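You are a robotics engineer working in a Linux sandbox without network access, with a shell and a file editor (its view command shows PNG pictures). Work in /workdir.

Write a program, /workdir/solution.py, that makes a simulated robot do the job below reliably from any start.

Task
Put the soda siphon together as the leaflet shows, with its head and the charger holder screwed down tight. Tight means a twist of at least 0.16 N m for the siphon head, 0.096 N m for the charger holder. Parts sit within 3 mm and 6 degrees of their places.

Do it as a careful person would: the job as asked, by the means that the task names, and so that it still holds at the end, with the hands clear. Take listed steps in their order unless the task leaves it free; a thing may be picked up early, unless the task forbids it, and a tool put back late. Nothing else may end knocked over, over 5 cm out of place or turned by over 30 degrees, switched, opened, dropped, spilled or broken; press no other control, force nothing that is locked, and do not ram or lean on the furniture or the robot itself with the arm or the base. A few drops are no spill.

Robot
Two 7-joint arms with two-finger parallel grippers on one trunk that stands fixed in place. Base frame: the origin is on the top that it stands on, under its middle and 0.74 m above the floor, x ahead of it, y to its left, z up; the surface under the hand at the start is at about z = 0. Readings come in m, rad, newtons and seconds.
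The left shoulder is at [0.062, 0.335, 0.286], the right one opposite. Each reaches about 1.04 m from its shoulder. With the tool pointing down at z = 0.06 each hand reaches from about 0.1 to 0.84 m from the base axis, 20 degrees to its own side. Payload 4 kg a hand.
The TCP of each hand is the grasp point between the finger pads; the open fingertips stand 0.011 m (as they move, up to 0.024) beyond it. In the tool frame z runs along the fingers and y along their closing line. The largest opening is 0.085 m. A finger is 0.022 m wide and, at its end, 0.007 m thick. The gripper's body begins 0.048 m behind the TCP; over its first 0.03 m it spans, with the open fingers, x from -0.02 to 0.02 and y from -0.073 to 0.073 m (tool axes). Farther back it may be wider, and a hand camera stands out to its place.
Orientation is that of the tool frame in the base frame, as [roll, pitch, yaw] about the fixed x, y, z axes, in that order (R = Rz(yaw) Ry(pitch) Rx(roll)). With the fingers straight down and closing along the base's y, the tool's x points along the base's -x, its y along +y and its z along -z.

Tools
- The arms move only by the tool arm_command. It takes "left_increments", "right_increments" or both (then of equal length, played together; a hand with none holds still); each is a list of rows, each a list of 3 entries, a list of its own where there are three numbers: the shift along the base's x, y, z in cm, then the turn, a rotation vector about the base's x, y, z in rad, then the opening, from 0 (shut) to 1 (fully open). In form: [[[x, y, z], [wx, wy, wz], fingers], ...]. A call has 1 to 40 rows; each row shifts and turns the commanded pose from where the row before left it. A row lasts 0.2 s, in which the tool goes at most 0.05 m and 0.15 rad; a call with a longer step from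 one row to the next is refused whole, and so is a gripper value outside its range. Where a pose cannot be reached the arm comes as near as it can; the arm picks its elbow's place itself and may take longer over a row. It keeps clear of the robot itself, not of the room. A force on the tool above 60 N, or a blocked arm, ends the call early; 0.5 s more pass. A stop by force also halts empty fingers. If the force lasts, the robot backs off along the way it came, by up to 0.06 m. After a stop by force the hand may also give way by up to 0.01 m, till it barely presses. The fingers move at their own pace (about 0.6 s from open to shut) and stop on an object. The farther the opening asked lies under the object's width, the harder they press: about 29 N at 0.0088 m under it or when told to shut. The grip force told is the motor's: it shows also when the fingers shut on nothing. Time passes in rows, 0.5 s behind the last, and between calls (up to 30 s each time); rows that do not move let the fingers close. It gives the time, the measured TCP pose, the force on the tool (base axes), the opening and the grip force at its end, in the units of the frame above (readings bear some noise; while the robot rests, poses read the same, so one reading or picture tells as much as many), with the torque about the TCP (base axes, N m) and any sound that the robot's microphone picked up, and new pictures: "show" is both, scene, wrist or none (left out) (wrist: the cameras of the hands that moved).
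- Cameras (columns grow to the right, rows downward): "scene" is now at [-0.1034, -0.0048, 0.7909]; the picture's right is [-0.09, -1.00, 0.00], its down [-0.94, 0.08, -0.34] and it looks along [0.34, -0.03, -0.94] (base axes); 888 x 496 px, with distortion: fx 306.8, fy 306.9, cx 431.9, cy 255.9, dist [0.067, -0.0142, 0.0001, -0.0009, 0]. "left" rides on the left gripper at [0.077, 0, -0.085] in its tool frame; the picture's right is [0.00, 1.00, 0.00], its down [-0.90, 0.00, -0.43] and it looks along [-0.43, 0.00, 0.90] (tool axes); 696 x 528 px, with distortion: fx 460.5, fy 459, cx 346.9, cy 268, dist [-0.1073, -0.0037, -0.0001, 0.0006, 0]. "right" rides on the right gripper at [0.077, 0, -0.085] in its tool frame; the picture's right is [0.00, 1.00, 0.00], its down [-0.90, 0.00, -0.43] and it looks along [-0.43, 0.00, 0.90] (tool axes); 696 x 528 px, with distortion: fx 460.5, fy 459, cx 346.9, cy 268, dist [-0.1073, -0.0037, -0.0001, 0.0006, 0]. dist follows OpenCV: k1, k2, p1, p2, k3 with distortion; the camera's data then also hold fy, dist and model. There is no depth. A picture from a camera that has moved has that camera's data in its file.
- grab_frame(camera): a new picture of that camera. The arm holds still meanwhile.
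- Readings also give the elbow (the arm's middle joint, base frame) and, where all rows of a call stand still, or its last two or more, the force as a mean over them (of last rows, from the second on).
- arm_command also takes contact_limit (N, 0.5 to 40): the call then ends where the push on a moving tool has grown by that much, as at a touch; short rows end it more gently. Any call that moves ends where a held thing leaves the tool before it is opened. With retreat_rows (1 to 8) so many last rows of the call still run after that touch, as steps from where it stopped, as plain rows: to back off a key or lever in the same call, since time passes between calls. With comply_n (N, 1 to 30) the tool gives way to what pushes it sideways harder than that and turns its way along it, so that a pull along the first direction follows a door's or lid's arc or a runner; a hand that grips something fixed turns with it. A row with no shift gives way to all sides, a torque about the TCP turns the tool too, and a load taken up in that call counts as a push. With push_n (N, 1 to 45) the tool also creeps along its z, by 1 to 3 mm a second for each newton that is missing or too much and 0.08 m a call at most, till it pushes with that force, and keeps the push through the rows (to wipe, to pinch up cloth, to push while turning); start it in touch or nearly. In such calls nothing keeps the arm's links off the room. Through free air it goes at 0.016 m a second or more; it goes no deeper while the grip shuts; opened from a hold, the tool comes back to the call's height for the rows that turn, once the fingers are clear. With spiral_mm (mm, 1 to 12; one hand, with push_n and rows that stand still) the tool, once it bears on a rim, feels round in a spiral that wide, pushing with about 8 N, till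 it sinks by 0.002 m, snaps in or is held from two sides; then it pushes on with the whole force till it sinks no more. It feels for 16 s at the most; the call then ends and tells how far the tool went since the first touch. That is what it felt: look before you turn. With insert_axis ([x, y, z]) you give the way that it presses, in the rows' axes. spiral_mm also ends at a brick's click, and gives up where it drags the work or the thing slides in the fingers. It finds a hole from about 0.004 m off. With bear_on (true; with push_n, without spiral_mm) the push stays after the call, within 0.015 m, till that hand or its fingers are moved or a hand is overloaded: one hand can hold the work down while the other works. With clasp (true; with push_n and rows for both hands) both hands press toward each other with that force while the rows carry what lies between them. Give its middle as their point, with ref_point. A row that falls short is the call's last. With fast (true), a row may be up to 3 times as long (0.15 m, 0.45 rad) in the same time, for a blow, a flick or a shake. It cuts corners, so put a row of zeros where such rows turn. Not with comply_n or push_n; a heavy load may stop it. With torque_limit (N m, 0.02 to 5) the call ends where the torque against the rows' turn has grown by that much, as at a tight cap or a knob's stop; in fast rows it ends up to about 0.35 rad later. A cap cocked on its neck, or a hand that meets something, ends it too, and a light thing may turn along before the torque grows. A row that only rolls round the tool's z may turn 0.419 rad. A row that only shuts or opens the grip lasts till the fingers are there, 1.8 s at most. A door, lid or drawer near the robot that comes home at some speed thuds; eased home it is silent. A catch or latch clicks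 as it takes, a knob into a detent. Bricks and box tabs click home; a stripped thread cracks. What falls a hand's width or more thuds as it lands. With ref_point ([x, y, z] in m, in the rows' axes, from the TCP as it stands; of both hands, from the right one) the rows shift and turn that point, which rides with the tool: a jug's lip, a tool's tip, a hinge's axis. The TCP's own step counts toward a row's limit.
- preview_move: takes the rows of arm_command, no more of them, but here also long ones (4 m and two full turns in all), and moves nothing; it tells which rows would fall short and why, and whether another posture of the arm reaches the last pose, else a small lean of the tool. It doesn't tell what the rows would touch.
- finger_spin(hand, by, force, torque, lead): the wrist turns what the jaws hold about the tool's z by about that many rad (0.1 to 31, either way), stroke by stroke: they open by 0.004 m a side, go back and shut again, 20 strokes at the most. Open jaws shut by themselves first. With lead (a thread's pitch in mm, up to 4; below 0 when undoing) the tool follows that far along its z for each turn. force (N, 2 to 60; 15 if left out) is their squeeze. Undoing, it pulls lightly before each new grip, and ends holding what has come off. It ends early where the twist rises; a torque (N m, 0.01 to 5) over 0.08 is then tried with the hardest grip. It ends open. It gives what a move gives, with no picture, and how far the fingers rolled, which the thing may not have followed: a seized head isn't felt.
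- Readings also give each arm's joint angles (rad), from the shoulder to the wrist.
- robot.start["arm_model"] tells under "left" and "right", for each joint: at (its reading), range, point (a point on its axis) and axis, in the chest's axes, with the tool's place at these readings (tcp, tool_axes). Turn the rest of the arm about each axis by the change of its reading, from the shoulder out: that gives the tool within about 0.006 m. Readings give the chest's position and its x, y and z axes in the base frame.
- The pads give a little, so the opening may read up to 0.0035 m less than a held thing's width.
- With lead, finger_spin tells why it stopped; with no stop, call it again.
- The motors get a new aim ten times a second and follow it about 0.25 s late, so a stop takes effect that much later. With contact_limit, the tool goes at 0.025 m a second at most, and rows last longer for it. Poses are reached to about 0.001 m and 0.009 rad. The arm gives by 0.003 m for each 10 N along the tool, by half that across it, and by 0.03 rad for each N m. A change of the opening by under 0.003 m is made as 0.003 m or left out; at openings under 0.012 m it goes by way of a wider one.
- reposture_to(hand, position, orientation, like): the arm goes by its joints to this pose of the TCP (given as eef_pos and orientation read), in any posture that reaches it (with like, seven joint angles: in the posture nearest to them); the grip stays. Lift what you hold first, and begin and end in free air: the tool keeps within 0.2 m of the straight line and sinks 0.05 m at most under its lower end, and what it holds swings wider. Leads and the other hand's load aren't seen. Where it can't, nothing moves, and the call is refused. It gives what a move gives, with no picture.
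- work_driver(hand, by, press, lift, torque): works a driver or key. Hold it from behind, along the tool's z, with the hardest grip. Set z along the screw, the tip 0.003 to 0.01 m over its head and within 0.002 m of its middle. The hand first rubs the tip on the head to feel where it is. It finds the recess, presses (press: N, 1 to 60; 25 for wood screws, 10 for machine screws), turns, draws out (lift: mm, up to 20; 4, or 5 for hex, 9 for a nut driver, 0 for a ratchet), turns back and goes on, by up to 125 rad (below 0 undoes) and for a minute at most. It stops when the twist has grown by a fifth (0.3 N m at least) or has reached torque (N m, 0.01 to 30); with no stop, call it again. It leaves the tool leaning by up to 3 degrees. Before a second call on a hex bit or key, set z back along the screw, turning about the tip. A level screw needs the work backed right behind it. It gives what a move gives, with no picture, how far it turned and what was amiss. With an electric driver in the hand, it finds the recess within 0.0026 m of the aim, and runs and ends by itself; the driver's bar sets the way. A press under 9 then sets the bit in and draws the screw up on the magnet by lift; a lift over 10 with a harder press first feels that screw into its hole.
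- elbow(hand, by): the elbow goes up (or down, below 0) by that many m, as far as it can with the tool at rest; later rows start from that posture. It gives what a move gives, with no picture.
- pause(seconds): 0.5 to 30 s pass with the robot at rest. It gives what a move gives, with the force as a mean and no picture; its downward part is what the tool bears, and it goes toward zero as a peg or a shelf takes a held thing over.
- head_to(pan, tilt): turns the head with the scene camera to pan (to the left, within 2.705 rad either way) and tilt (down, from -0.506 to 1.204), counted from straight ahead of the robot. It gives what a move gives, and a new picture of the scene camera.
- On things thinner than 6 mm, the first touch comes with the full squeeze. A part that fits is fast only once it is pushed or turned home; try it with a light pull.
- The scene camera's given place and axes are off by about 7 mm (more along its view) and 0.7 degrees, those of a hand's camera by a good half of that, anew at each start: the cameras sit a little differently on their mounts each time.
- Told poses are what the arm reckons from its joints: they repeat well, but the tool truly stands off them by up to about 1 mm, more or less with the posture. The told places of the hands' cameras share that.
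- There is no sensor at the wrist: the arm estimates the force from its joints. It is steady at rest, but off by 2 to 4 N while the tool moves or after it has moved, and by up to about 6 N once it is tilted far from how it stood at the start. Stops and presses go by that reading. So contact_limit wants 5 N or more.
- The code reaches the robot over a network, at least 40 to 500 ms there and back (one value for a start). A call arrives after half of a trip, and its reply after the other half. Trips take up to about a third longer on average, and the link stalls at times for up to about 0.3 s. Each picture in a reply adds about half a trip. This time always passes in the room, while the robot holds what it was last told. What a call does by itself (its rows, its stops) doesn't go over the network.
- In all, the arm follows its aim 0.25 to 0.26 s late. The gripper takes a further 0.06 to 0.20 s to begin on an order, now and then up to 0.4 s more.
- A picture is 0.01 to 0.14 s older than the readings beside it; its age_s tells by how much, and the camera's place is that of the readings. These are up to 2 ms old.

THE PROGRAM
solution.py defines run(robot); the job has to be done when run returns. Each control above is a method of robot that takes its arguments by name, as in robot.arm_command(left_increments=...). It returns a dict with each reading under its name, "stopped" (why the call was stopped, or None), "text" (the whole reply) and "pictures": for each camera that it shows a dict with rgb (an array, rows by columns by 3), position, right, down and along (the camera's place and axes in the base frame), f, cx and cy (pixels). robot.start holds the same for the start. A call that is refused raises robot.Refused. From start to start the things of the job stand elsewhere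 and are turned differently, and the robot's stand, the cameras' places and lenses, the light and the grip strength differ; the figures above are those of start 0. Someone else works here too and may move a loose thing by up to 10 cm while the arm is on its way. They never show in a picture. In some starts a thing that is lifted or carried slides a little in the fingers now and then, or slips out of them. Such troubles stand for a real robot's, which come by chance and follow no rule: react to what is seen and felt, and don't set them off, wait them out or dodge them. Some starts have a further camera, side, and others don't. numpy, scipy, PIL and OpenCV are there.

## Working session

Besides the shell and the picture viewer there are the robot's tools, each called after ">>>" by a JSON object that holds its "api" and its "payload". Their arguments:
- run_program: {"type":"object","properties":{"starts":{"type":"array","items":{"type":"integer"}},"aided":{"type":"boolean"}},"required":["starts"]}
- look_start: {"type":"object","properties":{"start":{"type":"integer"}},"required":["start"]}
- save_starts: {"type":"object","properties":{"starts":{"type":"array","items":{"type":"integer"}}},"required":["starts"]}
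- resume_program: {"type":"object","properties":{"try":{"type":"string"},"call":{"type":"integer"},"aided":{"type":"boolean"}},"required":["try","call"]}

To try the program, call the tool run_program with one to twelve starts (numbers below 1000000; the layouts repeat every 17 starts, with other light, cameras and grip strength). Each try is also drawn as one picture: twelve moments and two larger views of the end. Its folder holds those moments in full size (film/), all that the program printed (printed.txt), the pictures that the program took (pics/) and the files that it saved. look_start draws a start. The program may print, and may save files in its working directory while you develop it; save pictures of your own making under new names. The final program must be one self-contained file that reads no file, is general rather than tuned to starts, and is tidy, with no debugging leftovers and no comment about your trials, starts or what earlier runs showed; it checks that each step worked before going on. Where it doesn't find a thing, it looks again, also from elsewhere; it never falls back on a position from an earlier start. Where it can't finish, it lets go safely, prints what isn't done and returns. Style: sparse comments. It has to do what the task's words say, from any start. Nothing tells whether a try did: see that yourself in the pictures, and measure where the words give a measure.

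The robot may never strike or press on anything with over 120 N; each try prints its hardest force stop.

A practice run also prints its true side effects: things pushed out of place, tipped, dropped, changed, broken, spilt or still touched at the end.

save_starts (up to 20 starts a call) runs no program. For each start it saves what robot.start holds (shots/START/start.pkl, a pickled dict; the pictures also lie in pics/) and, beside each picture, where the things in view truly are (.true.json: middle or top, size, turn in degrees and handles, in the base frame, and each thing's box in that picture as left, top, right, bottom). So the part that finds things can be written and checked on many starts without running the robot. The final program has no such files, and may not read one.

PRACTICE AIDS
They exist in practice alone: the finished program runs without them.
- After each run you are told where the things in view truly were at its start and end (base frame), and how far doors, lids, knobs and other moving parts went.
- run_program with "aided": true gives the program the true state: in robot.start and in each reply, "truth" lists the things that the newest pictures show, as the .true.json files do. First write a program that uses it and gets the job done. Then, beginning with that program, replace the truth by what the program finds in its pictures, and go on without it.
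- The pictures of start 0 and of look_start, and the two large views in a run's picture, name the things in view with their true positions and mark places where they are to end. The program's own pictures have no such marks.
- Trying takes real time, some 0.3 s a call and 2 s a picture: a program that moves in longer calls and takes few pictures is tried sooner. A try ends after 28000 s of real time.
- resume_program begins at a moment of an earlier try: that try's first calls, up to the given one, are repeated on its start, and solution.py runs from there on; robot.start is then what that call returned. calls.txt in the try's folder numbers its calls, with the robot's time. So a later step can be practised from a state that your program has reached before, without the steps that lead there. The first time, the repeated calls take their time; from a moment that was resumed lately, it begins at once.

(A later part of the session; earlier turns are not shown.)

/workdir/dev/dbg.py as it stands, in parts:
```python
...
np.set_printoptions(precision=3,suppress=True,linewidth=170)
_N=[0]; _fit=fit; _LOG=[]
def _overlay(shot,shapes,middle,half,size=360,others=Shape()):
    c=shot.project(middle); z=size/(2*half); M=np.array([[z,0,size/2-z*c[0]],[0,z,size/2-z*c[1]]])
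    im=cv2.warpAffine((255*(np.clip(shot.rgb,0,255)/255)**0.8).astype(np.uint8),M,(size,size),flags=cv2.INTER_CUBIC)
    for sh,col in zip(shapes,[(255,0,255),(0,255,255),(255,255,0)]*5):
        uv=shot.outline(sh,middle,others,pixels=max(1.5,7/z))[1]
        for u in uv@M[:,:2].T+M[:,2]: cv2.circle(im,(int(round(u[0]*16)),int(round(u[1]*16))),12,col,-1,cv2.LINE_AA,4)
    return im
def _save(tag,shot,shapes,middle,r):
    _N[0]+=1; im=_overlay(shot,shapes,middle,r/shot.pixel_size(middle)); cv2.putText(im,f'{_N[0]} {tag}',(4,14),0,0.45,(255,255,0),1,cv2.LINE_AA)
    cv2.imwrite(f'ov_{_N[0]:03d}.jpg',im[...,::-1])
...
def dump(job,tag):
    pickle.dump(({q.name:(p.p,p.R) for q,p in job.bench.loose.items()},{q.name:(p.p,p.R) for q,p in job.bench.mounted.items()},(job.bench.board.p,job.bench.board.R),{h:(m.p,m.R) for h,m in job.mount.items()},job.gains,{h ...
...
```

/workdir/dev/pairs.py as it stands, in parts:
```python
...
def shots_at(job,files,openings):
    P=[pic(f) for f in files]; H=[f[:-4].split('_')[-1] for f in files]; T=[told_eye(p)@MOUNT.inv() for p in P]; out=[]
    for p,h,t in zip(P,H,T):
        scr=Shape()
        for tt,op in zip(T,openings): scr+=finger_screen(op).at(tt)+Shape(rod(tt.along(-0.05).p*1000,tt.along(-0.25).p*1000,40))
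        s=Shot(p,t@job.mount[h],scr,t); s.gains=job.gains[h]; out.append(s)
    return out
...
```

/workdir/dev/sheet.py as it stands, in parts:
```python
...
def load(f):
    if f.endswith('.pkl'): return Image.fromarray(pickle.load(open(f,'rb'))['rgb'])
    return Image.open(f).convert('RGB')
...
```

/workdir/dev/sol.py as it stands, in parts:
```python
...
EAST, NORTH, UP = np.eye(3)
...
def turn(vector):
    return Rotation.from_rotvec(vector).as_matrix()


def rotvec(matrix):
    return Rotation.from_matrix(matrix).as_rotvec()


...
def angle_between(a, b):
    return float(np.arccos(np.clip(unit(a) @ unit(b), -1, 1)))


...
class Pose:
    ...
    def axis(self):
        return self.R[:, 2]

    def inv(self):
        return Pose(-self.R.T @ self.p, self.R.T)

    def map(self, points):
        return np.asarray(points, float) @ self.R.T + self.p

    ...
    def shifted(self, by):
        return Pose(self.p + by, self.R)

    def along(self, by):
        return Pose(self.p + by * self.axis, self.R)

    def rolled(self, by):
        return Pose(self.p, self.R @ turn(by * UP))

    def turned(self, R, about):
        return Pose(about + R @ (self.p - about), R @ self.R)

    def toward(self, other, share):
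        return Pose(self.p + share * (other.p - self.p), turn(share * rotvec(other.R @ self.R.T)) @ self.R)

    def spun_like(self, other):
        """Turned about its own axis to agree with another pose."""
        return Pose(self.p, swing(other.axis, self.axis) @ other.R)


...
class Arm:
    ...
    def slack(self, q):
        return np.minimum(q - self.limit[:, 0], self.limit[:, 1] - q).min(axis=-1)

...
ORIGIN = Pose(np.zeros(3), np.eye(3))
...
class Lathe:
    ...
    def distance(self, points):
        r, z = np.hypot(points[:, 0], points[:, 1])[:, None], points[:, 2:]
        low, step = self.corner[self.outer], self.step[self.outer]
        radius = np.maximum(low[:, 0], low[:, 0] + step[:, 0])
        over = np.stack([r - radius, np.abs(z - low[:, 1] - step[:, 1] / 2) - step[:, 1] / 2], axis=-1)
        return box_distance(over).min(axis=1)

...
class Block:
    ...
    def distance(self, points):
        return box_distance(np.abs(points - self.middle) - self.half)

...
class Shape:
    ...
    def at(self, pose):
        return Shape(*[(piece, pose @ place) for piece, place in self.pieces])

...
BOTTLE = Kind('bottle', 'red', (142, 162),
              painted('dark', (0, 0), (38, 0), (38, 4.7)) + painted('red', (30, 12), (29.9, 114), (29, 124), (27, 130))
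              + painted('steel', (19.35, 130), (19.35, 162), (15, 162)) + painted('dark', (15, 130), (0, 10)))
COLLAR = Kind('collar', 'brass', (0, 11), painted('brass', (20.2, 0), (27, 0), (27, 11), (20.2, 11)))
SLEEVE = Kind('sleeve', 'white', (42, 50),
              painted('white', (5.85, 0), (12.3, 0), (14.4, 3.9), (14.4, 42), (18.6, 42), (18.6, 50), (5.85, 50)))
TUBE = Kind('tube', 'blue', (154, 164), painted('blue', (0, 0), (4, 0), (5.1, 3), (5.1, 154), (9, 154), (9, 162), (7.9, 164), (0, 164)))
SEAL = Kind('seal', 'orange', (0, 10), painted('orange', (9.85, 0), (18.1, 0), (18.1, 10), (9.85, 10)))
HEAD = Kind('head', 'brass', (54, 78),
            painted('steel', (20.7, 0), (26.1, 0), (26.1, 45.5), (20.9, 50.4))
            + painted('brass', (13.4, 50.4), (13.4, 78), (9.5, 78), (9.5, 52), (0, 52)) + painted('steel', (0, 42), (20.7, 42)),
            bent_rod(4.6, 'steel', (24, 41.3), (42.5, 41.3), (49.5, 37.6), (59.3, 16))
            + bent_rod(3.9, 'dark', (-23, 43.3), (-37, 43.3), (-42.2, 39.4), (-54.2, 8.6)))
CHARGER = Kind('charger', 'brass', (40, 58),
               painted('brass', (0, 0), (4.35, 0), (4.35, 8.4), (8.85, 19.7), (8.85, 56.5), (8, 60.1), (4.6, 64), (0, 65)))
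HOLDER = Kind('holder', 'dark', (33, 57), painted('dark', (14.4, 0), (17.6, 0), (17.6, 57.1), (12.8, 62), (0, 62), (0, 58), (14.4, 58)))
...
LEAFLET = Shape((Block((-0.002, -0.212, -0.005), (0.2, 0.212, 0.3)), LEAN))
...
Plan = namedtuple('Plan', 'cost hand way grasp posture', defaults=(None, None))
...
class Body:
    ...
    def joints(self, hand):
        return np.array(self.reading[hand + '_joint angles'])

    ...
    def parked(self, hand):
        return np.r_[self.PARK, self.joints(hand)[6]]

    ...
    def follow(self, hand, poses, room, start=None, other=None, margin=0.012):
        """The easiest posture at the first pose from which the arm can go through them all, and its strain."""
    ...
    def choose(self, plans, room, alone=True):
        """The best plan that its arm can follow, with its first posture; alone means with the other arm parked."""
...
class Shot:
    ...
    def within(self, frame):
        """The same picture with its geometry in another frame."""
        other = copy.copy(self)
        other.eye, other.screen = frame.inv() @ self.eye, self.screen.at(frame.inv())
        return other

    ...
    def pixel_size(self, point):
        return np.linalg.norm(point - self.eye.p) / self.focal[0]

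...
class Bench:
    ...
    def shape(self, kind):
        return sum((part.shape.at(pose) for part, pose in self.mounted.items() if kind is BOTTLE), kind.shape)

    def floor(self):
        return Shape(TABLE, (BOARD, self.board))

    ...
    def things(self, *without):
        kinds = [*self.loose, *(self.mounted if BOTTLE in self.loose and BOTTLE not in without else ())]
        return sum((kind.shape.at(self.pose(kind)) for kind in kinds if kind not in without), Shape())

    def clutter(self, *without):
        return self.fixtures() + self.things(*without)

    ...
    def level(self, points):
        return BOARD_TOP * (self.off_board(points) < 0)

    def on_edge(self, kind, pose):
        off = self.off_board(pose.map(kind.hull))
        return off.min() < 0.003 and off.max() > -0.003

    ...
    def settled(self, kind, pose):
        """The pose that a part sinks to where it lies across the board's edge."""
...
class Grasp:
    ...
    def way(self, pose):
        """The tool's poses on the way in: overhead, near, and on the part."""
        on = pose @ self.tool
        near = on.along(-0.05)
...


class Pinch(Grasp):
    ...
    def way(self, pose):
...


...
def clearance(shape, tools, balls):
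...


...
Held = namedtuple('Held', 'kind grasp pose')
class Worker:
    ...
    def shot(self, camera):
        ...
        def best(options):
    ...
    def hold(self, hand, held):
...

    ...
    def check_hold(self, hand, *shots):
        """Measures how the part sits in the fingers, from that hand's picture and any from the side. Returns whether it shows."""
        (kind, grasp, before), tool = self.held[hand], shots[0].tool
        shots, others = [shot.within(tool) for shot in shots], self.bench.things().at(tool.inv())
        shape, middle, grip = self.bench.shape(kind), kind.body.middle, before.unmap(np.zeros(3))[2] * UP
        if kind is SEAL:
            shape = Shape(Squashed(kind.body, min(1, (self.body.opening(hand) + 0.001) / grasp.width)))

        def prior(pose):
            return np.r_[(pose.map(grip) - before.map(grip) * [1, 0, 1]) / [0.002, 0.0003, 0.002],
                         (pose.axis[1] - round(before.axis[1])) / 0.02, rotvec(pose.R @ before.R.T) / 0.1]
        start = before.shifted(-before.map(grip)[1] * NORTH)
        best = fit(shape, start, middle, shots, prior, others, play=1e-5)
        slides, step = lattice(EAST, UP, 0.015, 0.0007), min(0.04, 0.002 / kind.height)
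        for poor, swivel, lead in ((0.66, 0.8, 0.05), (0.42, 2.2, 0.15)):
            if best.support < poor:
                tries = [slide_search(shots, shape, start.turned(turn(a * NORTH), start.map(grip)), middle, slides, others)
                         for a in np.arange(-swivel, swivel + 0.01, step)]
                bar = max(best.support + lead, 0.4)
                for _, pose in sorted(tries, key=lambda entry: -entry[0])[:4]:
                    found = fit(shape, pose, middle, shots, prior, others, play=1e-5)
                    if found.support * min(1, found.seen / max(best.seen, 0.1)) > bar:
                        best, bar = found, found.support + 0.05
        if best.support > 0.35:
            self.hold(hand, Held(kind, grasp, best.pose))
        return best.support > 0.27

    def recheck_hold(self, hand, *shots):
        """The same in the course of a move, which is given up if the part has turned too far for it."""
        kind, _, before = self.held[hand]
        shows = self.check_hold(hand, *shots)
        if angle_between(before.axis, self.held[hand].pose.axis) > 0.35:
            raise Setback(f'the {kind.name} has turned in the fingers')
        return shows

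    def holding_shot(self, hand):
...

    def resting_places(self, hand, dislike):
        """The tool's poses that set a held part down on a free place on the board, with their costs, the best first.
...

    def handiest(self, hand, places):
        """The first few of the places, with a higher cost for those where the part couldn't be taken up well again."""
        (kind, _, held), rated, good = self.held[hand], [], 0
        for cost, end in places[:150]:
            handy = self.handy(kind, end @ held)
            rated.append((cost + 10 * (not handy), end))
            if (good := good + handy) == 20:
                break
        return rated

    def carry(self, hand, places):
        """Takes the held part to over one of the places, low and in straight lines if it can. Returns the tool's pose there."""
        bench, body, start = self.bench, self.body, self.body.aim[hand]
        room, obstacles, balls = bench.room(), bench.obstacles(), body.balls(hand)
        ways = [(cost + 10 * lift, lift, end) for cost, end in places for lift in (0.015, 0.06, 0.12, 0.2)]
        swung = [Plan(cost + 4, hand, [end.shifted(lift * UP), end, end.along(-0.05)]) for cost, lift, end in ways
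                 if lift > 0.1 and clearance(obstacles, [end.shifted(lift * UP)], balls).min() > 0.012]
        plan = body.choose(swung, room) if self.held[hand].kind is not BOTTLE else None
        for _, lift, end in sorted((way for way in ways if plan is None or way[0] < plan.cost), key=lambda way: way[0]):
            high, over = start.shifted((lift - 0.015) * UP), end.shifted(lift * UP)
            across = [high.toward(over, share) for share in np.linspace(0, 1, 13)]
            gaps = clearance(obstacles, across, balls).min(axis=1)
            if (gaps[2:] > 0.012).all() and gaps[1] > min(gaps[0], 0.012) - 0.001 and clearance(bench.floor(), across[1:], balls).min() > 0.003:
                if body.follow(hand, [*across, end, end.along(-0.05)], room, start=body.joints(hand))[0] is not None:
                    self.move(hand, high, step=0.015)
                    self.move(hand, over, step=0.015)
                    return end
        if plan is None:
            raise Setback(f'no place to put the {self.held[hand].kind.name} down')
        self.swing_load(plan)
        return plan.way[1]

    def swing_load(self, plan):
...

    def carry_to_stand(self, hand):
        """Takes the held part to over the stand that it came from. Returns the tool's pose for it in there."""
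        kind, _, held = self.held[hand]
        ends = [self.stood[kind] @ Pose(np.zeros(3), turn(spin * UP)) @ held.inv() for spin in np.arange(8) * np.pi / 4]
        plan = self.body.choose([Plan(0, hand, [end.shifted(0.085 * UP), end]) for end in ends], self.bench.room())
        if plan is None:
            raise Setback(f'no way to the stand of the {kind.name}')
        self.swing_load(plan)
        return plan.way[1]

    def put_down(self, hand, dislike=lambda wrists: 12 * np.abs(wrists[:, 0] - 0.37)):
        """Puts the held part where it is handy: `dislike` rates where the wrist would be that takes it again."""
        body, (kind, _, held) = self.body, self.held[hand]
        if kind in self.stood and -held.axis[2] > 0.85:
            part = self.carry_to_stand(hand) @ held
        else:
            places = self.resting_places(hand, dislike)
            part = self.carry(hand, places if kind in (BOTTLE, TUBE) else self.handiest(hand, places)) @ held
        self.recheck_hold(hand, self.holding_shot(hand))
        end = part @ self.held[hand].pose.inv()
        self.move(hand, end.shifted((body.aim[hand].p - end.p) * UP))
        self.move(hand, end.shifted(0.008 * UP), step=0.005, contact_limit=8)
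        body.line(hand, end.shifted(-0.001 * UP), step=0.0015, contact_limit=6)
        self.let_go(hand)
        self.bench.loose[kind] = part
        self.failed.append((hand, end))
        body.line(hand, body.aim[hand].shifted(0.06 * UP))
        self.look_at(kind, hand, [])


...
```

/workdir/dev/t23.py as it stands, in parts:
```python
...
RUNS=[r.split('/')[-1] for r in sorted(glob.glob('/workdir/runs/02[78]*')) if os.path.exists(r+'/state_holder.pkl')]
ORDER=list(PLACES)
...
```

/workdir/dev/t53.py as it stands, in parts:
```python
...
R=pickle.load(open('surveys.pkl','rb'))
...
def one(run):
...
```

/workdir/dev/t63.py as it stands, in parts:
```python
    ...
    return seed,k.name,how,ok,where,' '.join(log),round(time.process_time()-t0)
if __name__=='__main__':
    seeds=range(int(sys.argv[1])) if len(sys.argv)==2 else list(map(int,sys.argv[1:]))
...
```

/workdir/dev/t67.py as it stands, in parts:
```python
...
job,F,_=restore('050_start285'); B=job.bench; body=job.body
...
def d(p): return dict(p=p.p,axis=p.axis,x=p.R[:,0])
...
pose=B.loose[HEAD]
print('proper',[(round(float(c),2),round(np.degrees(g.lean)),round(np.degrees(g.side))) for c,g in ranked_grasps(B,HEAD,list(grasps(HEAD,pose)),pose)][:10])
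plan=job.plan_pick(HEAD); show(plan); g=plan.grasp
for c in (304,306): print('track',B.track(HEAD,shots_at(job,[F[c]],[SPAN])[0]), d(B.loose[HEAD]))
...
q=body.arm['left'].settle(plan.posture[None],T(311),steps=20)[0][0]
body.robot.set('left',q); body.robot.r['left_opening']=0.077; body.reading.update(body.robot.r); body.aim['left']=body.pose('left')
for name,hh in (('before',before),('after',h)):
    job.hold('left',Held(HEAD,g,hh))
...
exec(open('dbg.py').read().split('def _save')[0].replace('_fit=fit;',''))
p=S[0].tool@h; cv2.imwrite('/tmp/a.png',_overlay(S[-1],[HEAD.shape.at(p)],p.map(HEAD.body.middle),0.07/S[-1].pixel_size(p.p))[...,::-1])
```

```bash
cd /workdir/dev && sed -i "s/^plan=job.plan_pick(HEAD); show(plan); g=plan.grasp/job.free_hands=lambda:['left']; plan=job.plan_pick(HEAD); show(plan); g=plan.grasp/" t67.py && cat >> t67.py <<'EOF'
hand='left'; print('q',q,body.arm[hand].slack(q), d(body.aim[hand]))
t=time.time(); rated=job.handiest(hand,places); print(len(rated),[round(float(c),1) for c,_ in rated][:30],time.time()-t)
room,obstacles,balls=B.room(),B.obstacles(),body.balls(hand); start=body.aim[hand]
for cost,end in rated[:6]:
    print(d(end))
    for lift in (0.015,0.06,0.12,0.2):
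        high, over = start.shifted((lift - 0.015) * UP), end.shifted(lift * UP)
        across = [high.toward(over, share) for share in np.linspace(0, 1, 13)]
        print(lift,clearance(obstacles, across, balls).min(axis=1),round(clearance(B.floor(), across[1:], balls).min(),4),body.follow(hand, [*across, end, end.along(-0.05)], room, start=body.joints(hand))[1], body.follow(hand,[over,end,end.along(-0.05)],room,other=body.parked('right'))[1])
try: print(d(job.carry(hand,rated)))
except Setback as e: print(repr(e))
EOF
time python3 t67.py | tail -42
```

```text
before axis z -0.97 clear 0.0132
before axis z 0.58 clear -0.1238
before axis z -0.97 clear 0.013
599 1.40155029296875
after axis z 0.01 clear -0.0349
after axis z -0.98 clear 0.0139
after axis z 0.6 clear -0.1279
after axis z -0.97 clear 0.0135
598 1.5035715103149414
q [ 1.184  0.578  0.007  2.213 -0.627  0.465  2.245] 0.3172583948804317 {'p': array([ 0.109, -0.003,  0.044]), 'axis': array([-0.253, -0.067, -0.965]), 'x': array([-0.922, -0.284,  0.262])}
20 [1.8, 1.8, 1.8, 1.9, 1.9, 2.0, 2.0, 2.1, 2.1, 2.1, 2.1, 2.1, 2.2, 2.2, 2.2, 2.3, 2.3, 2.3, 2.3, 2.4] 1.964158535003662
{'p': array([0.268, 0.038, 0.039]), 'axis': array([-0.175,  0.108, -0.979]), 'x': array([-0.846,  0.492,  0.206])}
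0.015 [0.013 0.023 0.034 0.037 0.037 0.037 0.037 0.037 0.037 0.037 0.037 0.037 0.037] 0.0064 1.2620970391309894 0.8856169860840047
0.06 [0.002 0.011 0.014 0.02  0.028 0.037 0.037 0.037 0.037 0.037 0.037 0.037 0.037] 0.037 1.3564149215164236 0.8891892381070321
0.12 [0.024 0.023 0.023 0.027 0.034 0.037 0.037 0.037 0.037 0.037 0.037 0.037 0.037] 0.037 1.68814185933127 0.90477826597184
0.2 [0.037 0.037 0.037 0.037 0.037 0.037 0.037 0.037 0.037 0.037 0.037 0.037 0.037] 0.037 inf 0.9436137065166442
{'p': array([0.362, 0.04 , 0.039]), 'axis': array([-0.206,  0.006, -0.979]), 'x': array([-0.979,  0.003,  0.206])}
0.015 [0.013 0.031 0.037 0.037 0.037 0.037 0.037 0.037 0.037 0.037 0.037 0.037 0.037] 0.0055 0.8437508018426164 0.7690164523172291
0.06 [0.002 0.013 0.025 0.037 0.037 0.037 0.037 0.037 0.037 0.037 0.037 0.037 0.037] 0.037 0.8808647627350528 0.7707821592345432
0.12 [0.024 0.023 0.031 0.037 0.037 0.037 0.037 0.037 0.037 0.037 0.037 0.037 0.037] 0.037 1.0122674754300052 0.7721290262260894
0.2 [0.037 0.037 0.037 0.037 0.037 0.037 0.037 0.037 0.037 0.037 0.037 0.037 0.037] 0.037 1.399122597862802 0.7712038692405807
{'p': array([0.377, 0.04 , 0.039]), 'axis': array([-0.206,  0.006, -0.979]), 'x': array([-0.979,  0.003,  0.206])}
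0.015 [0.013 0.033 0.037 0.037 0.037 0.037 0.037 0.037 0.037 0.037 0.037 0.037 0.037] 0.0055 0.9034841254799906 0.8080818271183866
0.06 [0.002 0.014 0.027 0.037 0.037 0.037 0.037 0.037 0.037 0.037 0.037 0.037 0.037] 0.037 0.9441575501738058 0.8091878175809984
0.12 [0.024 0.023 0.032 0.037 0.037 0.037 0.037 0.037 0.037 0.037 0.037 0.037 0.037] 0.037 1.0833895421278203 0.8101944687691125
0.2 [0.037 0.037 0.037 0.037 0.037 0.037 0.037 0.037 0.037 0.037 0.037 0.037 0.037] 0.037 1.4754695112177099 0.8094719818650499
{'p': array([0.283, 0.038, 0.039]), 'axis': array([-0.175,  0.108, -0.979]), 'x': array([-0.846,  0.492,  0.206])}
0.015 [0.013 0.024 0.035 0.037 0.037 0.037 0.037 0.037 0.037 0.037 0.037 0.037 0.037] 0.0064 1.399926180111138 0.9153085750995389
0.06 [0.002 0.011 0.015 0.022 0.032 0.037 0.037 0.037 0.037 0.037 0.037 0.037 0.037] 0.037 1.5037728040318954 0.9185513962712377
0.12 [0.024 0.023 0.024 0.029 0.037 0.037 0.037 0.037 0.037 0.037 0.037 0.037 0.037] 0.037 inf 0.9323156174320784
0.2 [0.037 0.037 0.037 0.037 0.037 0.037 0.037 0.037 0.037 0.037 0.037 0.037 0.037] 0.037 inf 0.9666245187093803
{'p': array([0.252, 0.038, 0.039]), 'axis': array([-0.175,  0.108, -0.979]), 'x': array([-0.846,  0.492,  0.206])}
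0.015 [0.013 0.021 0.031 0.036 0.037 0.037 0.037 0.037 0.037 0.037 0.037 0.037 0.037] 0.0064 1.1292213632259012 0.8563503472640546
0.06 [0.002 0.01  0.013 0.017 0.024 0.032 0.037 0.037 0.037 0.037 0.037 0.037 0.037] 0.037 1.2135289930674307 0.8602382773346456
0.12 [0.024 0.023 0.023 0.026 0.031 0.037 0.037 0.037 0.037 0.037 0.037 0.037 0.037] 0.037 1.5220788477495728 0.8777248478068412
0.2 [0.037 0.037 0.037 0.037 0.037 0.037 0.037 0.037 0.037 0.037 0.037 0.037 0.037] 0.037 inf 0.921335010740899
{'p': array([0.346, 0.039, 0.039]), 'axis': array([-0.206,  0.006, -0.979]), 'x': array([-0.979,  0.003,  0.206])}
0.015 [0.013 0.03  0.037 0.037 0.037 0.037 0.037 0.037 0.037 0.037 0.037 0.037 0.037] 0.0055 0.7861435723500236 0.7317321935675816
0.06 [0.002 0.013 0.023 0.037 0.037 0.037 0.037 0.037 0.037 0.037 0.037 0.037 0.037] 0.037 0.8192874768226561 0.7337584917040817
0.12 [0.024 0.023 0.029 0.037 0.037 0.037 0.037 0.037 0.037 0.037 0.037 0.037 0.037] 0.037 0.9416562738419002 0.735259263544185
0.2 [0.037 0.037 0.037 0.037 0.037 0.037 0.037 0.037 0.037 0.037 0.037 0.037 0.037] 0.037 1.32120917754712 0.7342459674707614
{'p': array([0.268, 0.038, 0.039]), 'axis': array([-0.175,  0.108, -0.979]), 'x': array([-0.846,  0.492,  0.206])}
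real	0m15.533s
user	0m15.499s
sys	0m0.218s
```

```bash
cd /workdir/dev && grep -n -A8 "def spun_like" sol.py && python3 - <<'EOF'
s=open('t67.py').read()
s=s[:s.index("for name,hh in")]
s+='''
hand='left'; q0=q.copy()
def reset():
    body.robot.set('left',q0); body.reading.update(body.robot.r); body.aim['left']=body.pose('left'); job.failed.clear()
rng=np.random.default_rng(0)
def roll(h): return round(np.degrees(rotvec(h.R@before.R.T)[1]))
for i in range(8):
    b=before.shifted(rng.normal(size=3)*0.0007).rolled(rng.normal()*0.03); L.clear(); job.hold(hand,Held(HEAD,g,b))
    ok=job.check_hold(hand,*shots_at(job,[F[311]],[0.077])); print('perturbed',ok,roll(job.held[hand].pose),L)
for a in np.radians([-120,-90,-75,-60,-45,-30,30,45,60,75,90,120]):
    reset(); job.hold(hand,Held(HEAD,g,before.rolled(a))); t=time.time()
    places=job.resting_places(hand,lambda w:12*np.abs(w[:,0]-0.37))
    try: r=job.carry(hand,job.handiest(hand,places)).axis
    except Setback as e: r=repr(e)
    print(round(np.degrees(a)),len(places),r,round(time.time()-t,1))
'''
open('t68.py','w').write(s)
EOF
time python3 t68.py | tail -21
```

```text
92:    def spun_like(self, other):
93-        """Turned about its own axis to agree with another pose."""
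94-        return Pose(self.p, swing(other.axis, self.axis) @ other.R)
95-
96-
97-# ---------------------------------------------------------------- arm kinematics
98-
99-def skew(a):
100-    return np.array([[0, -a[2], a[1]], [a[2], 0, -a[0]], [-a[1], a[0], 0]])
after {'p': array([-0.001, -0.039,  0.003]), 'axis': array([0.003, 1.   , 0.006]), 'x': array([ 0.843, -0.006,  0.537])}
perturbed True 1 [0.41, 0.48, 0.47, 0.45, 0.45, 0.54, 0.4, 0.53, 0.39]
perturbed True 1 [0.42, 0.47, 0.46, 0.45, 0.44, 0.41, 0.41, 0.41, 0.4]
perturbed True -42 [0.38, 0.4, 0.35, 0.36, 0.44]
perturbed True -45 [0.3, 0.48, 0.46, 0.48, 0.44]
perturbed True 2 [0.41, 0.45, 0.44, 0.43, 0.43, 0.53, 0.39, 0.52, 0.4]
perturbed True 1 [0.41, 0.47, 0.46, 0.45, 0.43, 0.51, 0.4, 0.4, 0.4]
perturbed True 1 [0.42, 0.48, 0.47, 0.48, 0.46, 0.41, 0.4, 0.4, 0.4]
perturbed True -45 [0.4, 0.48, 0.48, 0.46, 0.46]
-120 581 [ 0.082 -0.046 -0.996] 3.0
-90 470 [ 0.579  0.001 -0.815] 3.3
-75 450 [ 0.667  0.386 -0.637] 4.5
-60 447 [ 0.001  0.958 -0.287] 4.4
-45 485 Setback('no place to put the head down') 4.1
-30 522 [-0.342  0.595 -0.727] 4.6
30 548 [ 0.249 -0.142 -0.958] 3.2
45 478 [ 0.525  0.001 -0.851] 3.4
60 452 [ 0.629  0.365 -0.686] 4.2
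75 299 [-0.184  0.186 -0.965] 2.5
90 299 [-0.184  0.186 -0.965] 2.6
120 299 [-0.184  0.186 -0.965] 2.6
real	0m59.552s
user	1m0.529s
sys	0m0.452s
```

```bash
cd /workdir && python3 - <<'EOF'
p='src/80_work.py'; s=open(p).read()
def rep(a,b):
    global s
    assert s.count(a)==1,a
    s=s.replace(a,b)
rep("shots, others = [shot.within(tool) for shot in shots], self.bench.things().at(tool.inv())",
    "shots, others = [shot.within(tool) for shot in shots], (self.bench.frame + self.bench.things()).at(tool.inv())")
rep("self.hold(hand, Held(kind, grasp, best.pose))\n        return best.support > 0.27",
    "self.hold(hand, Held(kind, grasp, best.pose if kind is HEAD else best.pose.spun_like(before)))\n        return best.support > 0.27")
rep("if angle_between(before.axis, self.held[hand].pose.axis) > 0.35:","if np.linalg.norm(rotvec(before.R.T @ self.held[hand].pose.R)) > 0.35:")
old=s[s.index('    def handiest('):s.index('    def carry(self')]
rep(old,'''    def handiest(self, hand, places):
        """The places at a higher cost, but for the first few where the part could be taken up well again."""
        (kind, _, held), rated, good = self.held[hand], [], 0
        for i, (cost, end) in enumerate(places):
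            handy = good < 20 and i < 150 and self.handy(kind, end @ held)
            rated.append((cost + 10 * (not handy), end))
            good += handy
        return rated

''')
open(p,'w').write(s)
EOF
cat src/*.py > dev/sol.py; cd dev; cat >> t68.py <<'EOF'
job.hold(hand,Held(HEAD,g,before)); job.check_hold(hand,*S); h=job.held[hand].pose
exec(open('dbg.py').read().split('def _save')[0].replace('_fit=fit;',''))
ims=[]
for hh in (h,before.turned(turn(-0.785*NORTH),np.zeros(3))):
    p=S[0].tool@hh; ims.append(_overlay(S[-1],[HEAD.shape.at(p),B.frame],p.map(HEAD.body.middle),0.09/S[-1].pixel_size(p.p))[...,::-1])
cv2.imwrite('/tmp/a.png',np.hstack(ims))
EOF
time python3 t68.py | tail -21
```

```text
after {'p': array([-0.002, -0.04 ,  0.003]), 'axis': array([0.009, 1.   , 0.025]), 'x': array([ 0.829, -0.021,  0.559])}
perturbed True 0 [0.75]
perturbed True 2 [0.8]
perturbed True 0 [0.66, 0.57, 0.59, 0.66, 0.64]
perturbed True -1 [0.74]
perturbed True 2 [0.72]
perturbed True 1 [0.82]
perturbed True -2 [0.79]
perturbed True 0 [0.8]
-120 581 [ 0.082 -0.046 -0.996] 3.7
-90 470 [ 0.579  0.001 -0.815] 3.9
-75 450 [ 0.667  0.386 -0.637] 5.1
-60 447 [ 0.001  0.958 -0.287] 5.2
-45 485 [-0.427 -0.737 -0.525] 10.3
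-30 522 [-0.342  0.595 -0.727] 5.5
30 548 [ 0.249 -0.142 -0.958] 3.7
45 478 [ 0.525  0.001 -0.851] 3.9
60 452 [ 0.629  0.365 -0.686] 4.6
75 299 [-0.184  0.186 -0.965] 2.7
90 299 [-0.184  0.186 -0.965] 2.8
120 299 [-0.184  0.186 -0.965] 2.7Traceback (most recent call last):
  File "/workdir/dev/t68.py", line 50, in <module>
    p=S[0].tool@hh; ims.append(_overlay(S[-1],[HEAD.shape.at(p),B.frame],p.map(HEAD.body.middle),0.09/S[-1].pixel_size(p.p))[...,::-1])
                               ~~~~~~~~^^^^^^^^^^^^^^^^^^^^^^^^^^^^^^^^^^^^^^^^^^^^^^^^^^^^^^^^^^^^^^^^^^^^^^^^^^^^^^^^^^^^^
  File "<string>", line 9, in _overlay
  File "/workdir/dev/sol.py", line 736, in outline
    points, tangents = shape.outline(self.eye.p, pixels * self.pixel_size(middle))
                       ~~~~~~~~~~~~~^^^^^^^^^^^^^^^^^^^^^^^^^^^^^^^^^^^^^^^^^^^^^^
  File "/workdir/dev/sol.py", line 332, in outline
    found = [(piece.outline(place.unmap(eye), spacing), place) for piece, place in self.pieces]
              ^^^^^^^^^^^^^
AttributeError: 'Block' object has no attribute 'outline'

real	1m1.706s
user	1m1.544s
sys	0m0.176s
```

View /tmp/a.png

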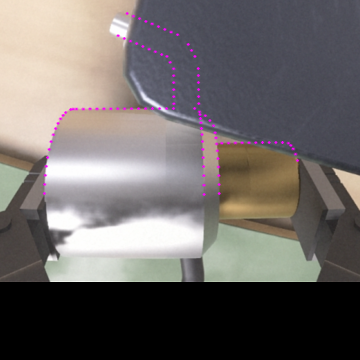

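```bash
cd /workdir && python3 - <<'EOF'
p='src/80_work.py'; s=open(p).read()
def rep(a,b):
    global s
    assert s.count(a)==1,a
    s=s.replace(a,b)
old=s[s.index('    def carry_to_stand('):s.index('        self.recheck_hold(hand, self.holding_shot(hand))\n        end = part')]
rep(old,'''    def plan_return(self, hand):
        """Plans to take the held part back to the stand that it came from, if it did and is held for that."""
        kind, _, held = self.held[hand]
        if kind not in self.stood or -held.axis[2] < 0.85:
            return None
        ends = [self.stood[kind] @ Pose(np.zeros(3), turn(spin * UP)) @ held.inv() for spin in np.arange(8) * np.pi / 4]
        return self.body.choose([Plan(0, hand, [end.shifted(0.085 * UP), end]) for end in ends], self.bench.room())

    def put_down(self, hand, dislike=lambda wrists: 12 * np.abs(wrists[:, 0] - 0.37)):
        """Puts the held part where it is handy: `dislike` rates where the wrist would be that takes it again."""
        body, (kind, _, held) = self.body, self.held[hand]
        if plan := self.plan_return(hand):
            self.swing_load(plan)
            part = plan.way[1] @ held
        else:
            places = self.resting_places(hand, dislike)
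            part = self.carry(hand, places if kind in (BOTTLE, TUBE) else self.handiest(hand, places)) @ held
''')
open(p,'w').write(s)
EOF
cat src/*.py > dev/sol.py; cd dev; cat > t69.py <<'EOF'
import t63
from t63 import *
KS=[HEAD,HEAD,HEAD,HOLDER,HEAD,SLEEVE,HEAD,CHARGER,COLLAR,HEAD,SEAL,TUBE]
def scene3(seed):
    rng=np.random.default_rng(seed+5000); run=RUNS[rng.integers(len(RUNS))]; k=KS[seed%len(KS)]
    i=ORDER.index(k); job=load(run,ORDER[max(i-1,0)].name); B=job.bench
    if i==0: B.mounted.clear()
    B.leaflet=LEAFLET.at(ORIGIN.shifted([0.179,rng.choice([-0.39,-0.37,-0.355,-0.28]),0])); B.loose.pop(k,None); room=B.clutter()
    while True:
        at=np.array([rng.uniform(0.05,0.2),rng.uniform(-0.3,0.25),0]); j=rng.integers(len(k.reclining))
        R=turn(rng.uniform(0,6.28)*UP)@(np.eye(3) if k.ring else k.reclining[j])
        p=Pose([0,0,0],R); p=p.shifted(at-p.map(k.body.middle)*[1,1,0]); p=p.shifted((-(p.map(k.hull)[:,2]-B.level(p.map(k.hull)))).max()*UP)
        if room.distance(p.map(k.hull)).min()>0.0005 and B.frame.distance(p.map(k.hull)).min()<0.05: break
    B.loose[k]=B.settled(k,p) if B.on_edge(k,p) else p
    return job,k,'nod' if j>1 else 'lie',rng
t63.scene2=scene3
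if __name__=='__main__':
    seeds=range(int(sys.argv[1])) if len(sys.argv)==2 else list(map(int,sys.argv[1:]))
    with Pool(2) as P: out=P.map(go,seeds,chunksize=2)
    for r in out:
        if not r[3] or len(r[5].split())>5 or len(sys.argv)>2: print(*[str(x)[:170] for x in r])
    print(sorted(Counter((r[1],r[2],r[3]) for r in out).items()),Counter(len(r[5].split()) for r in out if r[3]),max(r[-1] for r in out)); pickle.dump(out,open('mc4.pkl','wb'))
EOF
time timeout 570 python3 t69.py 144
```

```text
11 tube lie False [ 0.14 -0.12  0.01] headG60r put90 the tube is out of reach holdG60r put0 the tube is out of reach the tube is out of reach the tube is out of reach the tube is out of reach the tube is out  46
21 head nod True [0.13 0.2  0.04] headG60r no clear way for the right arm headG60l 23
22 seal lie False [0.07 0.01 0.  ] the seal is out of reach the seal is out of reach the seal is out of reach the seal is out of reach the seal is out of reach the seal is out of reach the seal is out of r 5
24 head nod True [ 0.1  -0.05  0.04] headG60r no clear way for the right arm headG60r no clear way for the right arm headG-75r put0 headG0l 34
66 head lie True [ 0.16 -0.01  0.03] headG35r no clear way for the right arm headG35r 24
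77 sleeve lie True [ 0.08 -0.28  0.01] sleeG-75l put0 sleeG0l no clear way for the left arm sleeG0l no clear way for the left arm sleeG0l 12
91 charger lie False [0.08 0.06 0.01] the charger is out of reach the charger is out of reach the charger is out of reach the charger is out of reach the charger is out of reach the charger is out of reach th 6
115 charger lie False [ 0.12 -0.25  0.  ] the charger is out of reach the charger is out of reach the charger is out of reach the charger is out of reach the charger is out of reach the charger is out of reach th 6
[(('charger', 'lie', False), 2), (('charger', 'lie', True), 10), (('collar', 'lie', True), 12), (('head', 'lie', True), 30), (('head', 'nod', True), 42), (('holder', 'lie', True), 12), (('seal', 'lie', False), 1), (('seal', 'lie', True), 11), (('sleeve', 'lie', True), 12), (('tube', 'lie', False), 1), (('tube', 'lie', True), 11)] Counter({1: 63, 3: 62, 2: 9, 9: 2, 19: 2, 4: 2}) 46/workdir/dev/sol.py:1442: UserWarning: Gimbal lock detected. Setting third angle to zero since it is not possible to uniquely determine all angles.
  self.body.travel(plan.hand, plan.posture, self.bench.room())
/workdir/dev/sol.py:506: UserWarning: Gimbal lock detected. Setting third angle to zero since it is not possible to uniquely determine all angles.
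  reply = getattr(self.robot, name)(**arguments)
/workdir/dev/sol.py:1423: UserWarning: Gimbal lock detected. Setting third angle to zero since it is not possible to uniquely determine all angles.
  body.travel(hand, body.parked(hand), room)
/workdir/dev/sol.py:1442: UserWarning: Gimbal lock detected. Setting third angle to zero since it is not possible to uniquely determine all angles.
  self.body.travel(plan.hand, plan.posture, self.bench.room())
/workdir/dev/sol.py:506: UserWarning: Gimbal lock detected. Setting third angle to zero since it is not possible to uniquely determine all angles.
  reply = getattr(self.robot, name)(**arguments)
/workdir/dev/sol.py:1423: UserWarning: Gimbal lock detected. Setting third angle to zero since it is not possible to uniquely determine all angles.
  body.travel(hand, body.parked(hand), room)

real	5m39.633s
user	11m8.535s
sys	0m1.244s
```

```bash
cd /workdir/dev && time timeout 570 python3 t63.py 140 2>/dev/null | cut -c1-600; cd ..; cp dev/sol.py solution.py; cp solution.py dev/final_v14.py; rm -rf src_v14; cp -r src src_v14
```

```text
10 charger swivel False [ 0.34 -0.35  0.01] charG-12r swivel-100 no place to put the charger down no place to put the charger down no place to put the charger down no place to put the charger down no place to put t 2
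24 charger swivel True [ 0.37 -0.37  0.01] charG0r swivel78 put78 topples charG-75r put90 charG60r 8
38 charger swivel False [ 0.27 -0.32  0.01] charG25r swivel-91 no place to put the charger down no place to put the charger down no place to put the charger down no place to put the charger down no place to put the 2
40 tube swivel False [0.29 0.38 0.01] tubeG0l swivel-110 no place to put the tube down no place to put the tube down no place to put the tube down no place to put the tube down no place to put the tube down n 1
79 holder swivel False [ 0.07 -0.01  0.02] holdG60r swivel108 no place to put the holder down no place to put the holder down no place to put the holder down no place to put the holder down no place to put the hol 1
94 charger swivel False [ 0.34 -0.35  0.01] charG-12r swivel91 no place to put the charger down no place to put the charger down no place to put the charger down no place to put the charger down no place to put the 2
110 tube swivel False [0.34 0.23 0.01] tubeG0l swivel90 no place to put the tube down no place to put the tube down no place to put the tube down no place to put the tube down no place to put the tube down no  1
124 tube swivel False [0.29 0.18 0.01] tubeG0l swivel112 no place to put the tube down no place to put the tube down no place to put the tube down no place to put the tube down no place to put the tube down no 1
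135 holder swivel False [ 0.2  -0.19  0.03] holdG60r swivel106 no place to put the holder down no place to put the holder down no place to put the holder down no place to put the holder down no place to put the hol 1
[(('charger', 'swivel', False), 3), (('charger', 'swivel', True), 7), (('collar', 'rim', True), 10), (('head', 'down', True), 10), (('head', 'lie', True), 10), (('head', 'nod', True), 20), (('head', 'swivel', True), 20), (('holder', 'down', True), 10), (('holder', 'swivel', False), 2), (('holder', 'swivel', True), 8), (('seal', 'rim', True), 10), (('sleeve', 'down', True), 10), (('sleeve', 'swivel', True), 10), (('tube', 'swivel', False), 3), (('tube', 'swivel', True), 7)] Counter({3: 53, 1: 30, 4: 20, 2: 18, 5: 7, 6: 3, 7: 1}) 21
real	5m4.590s
user	9m59.115s
sys	0m1.695s
```

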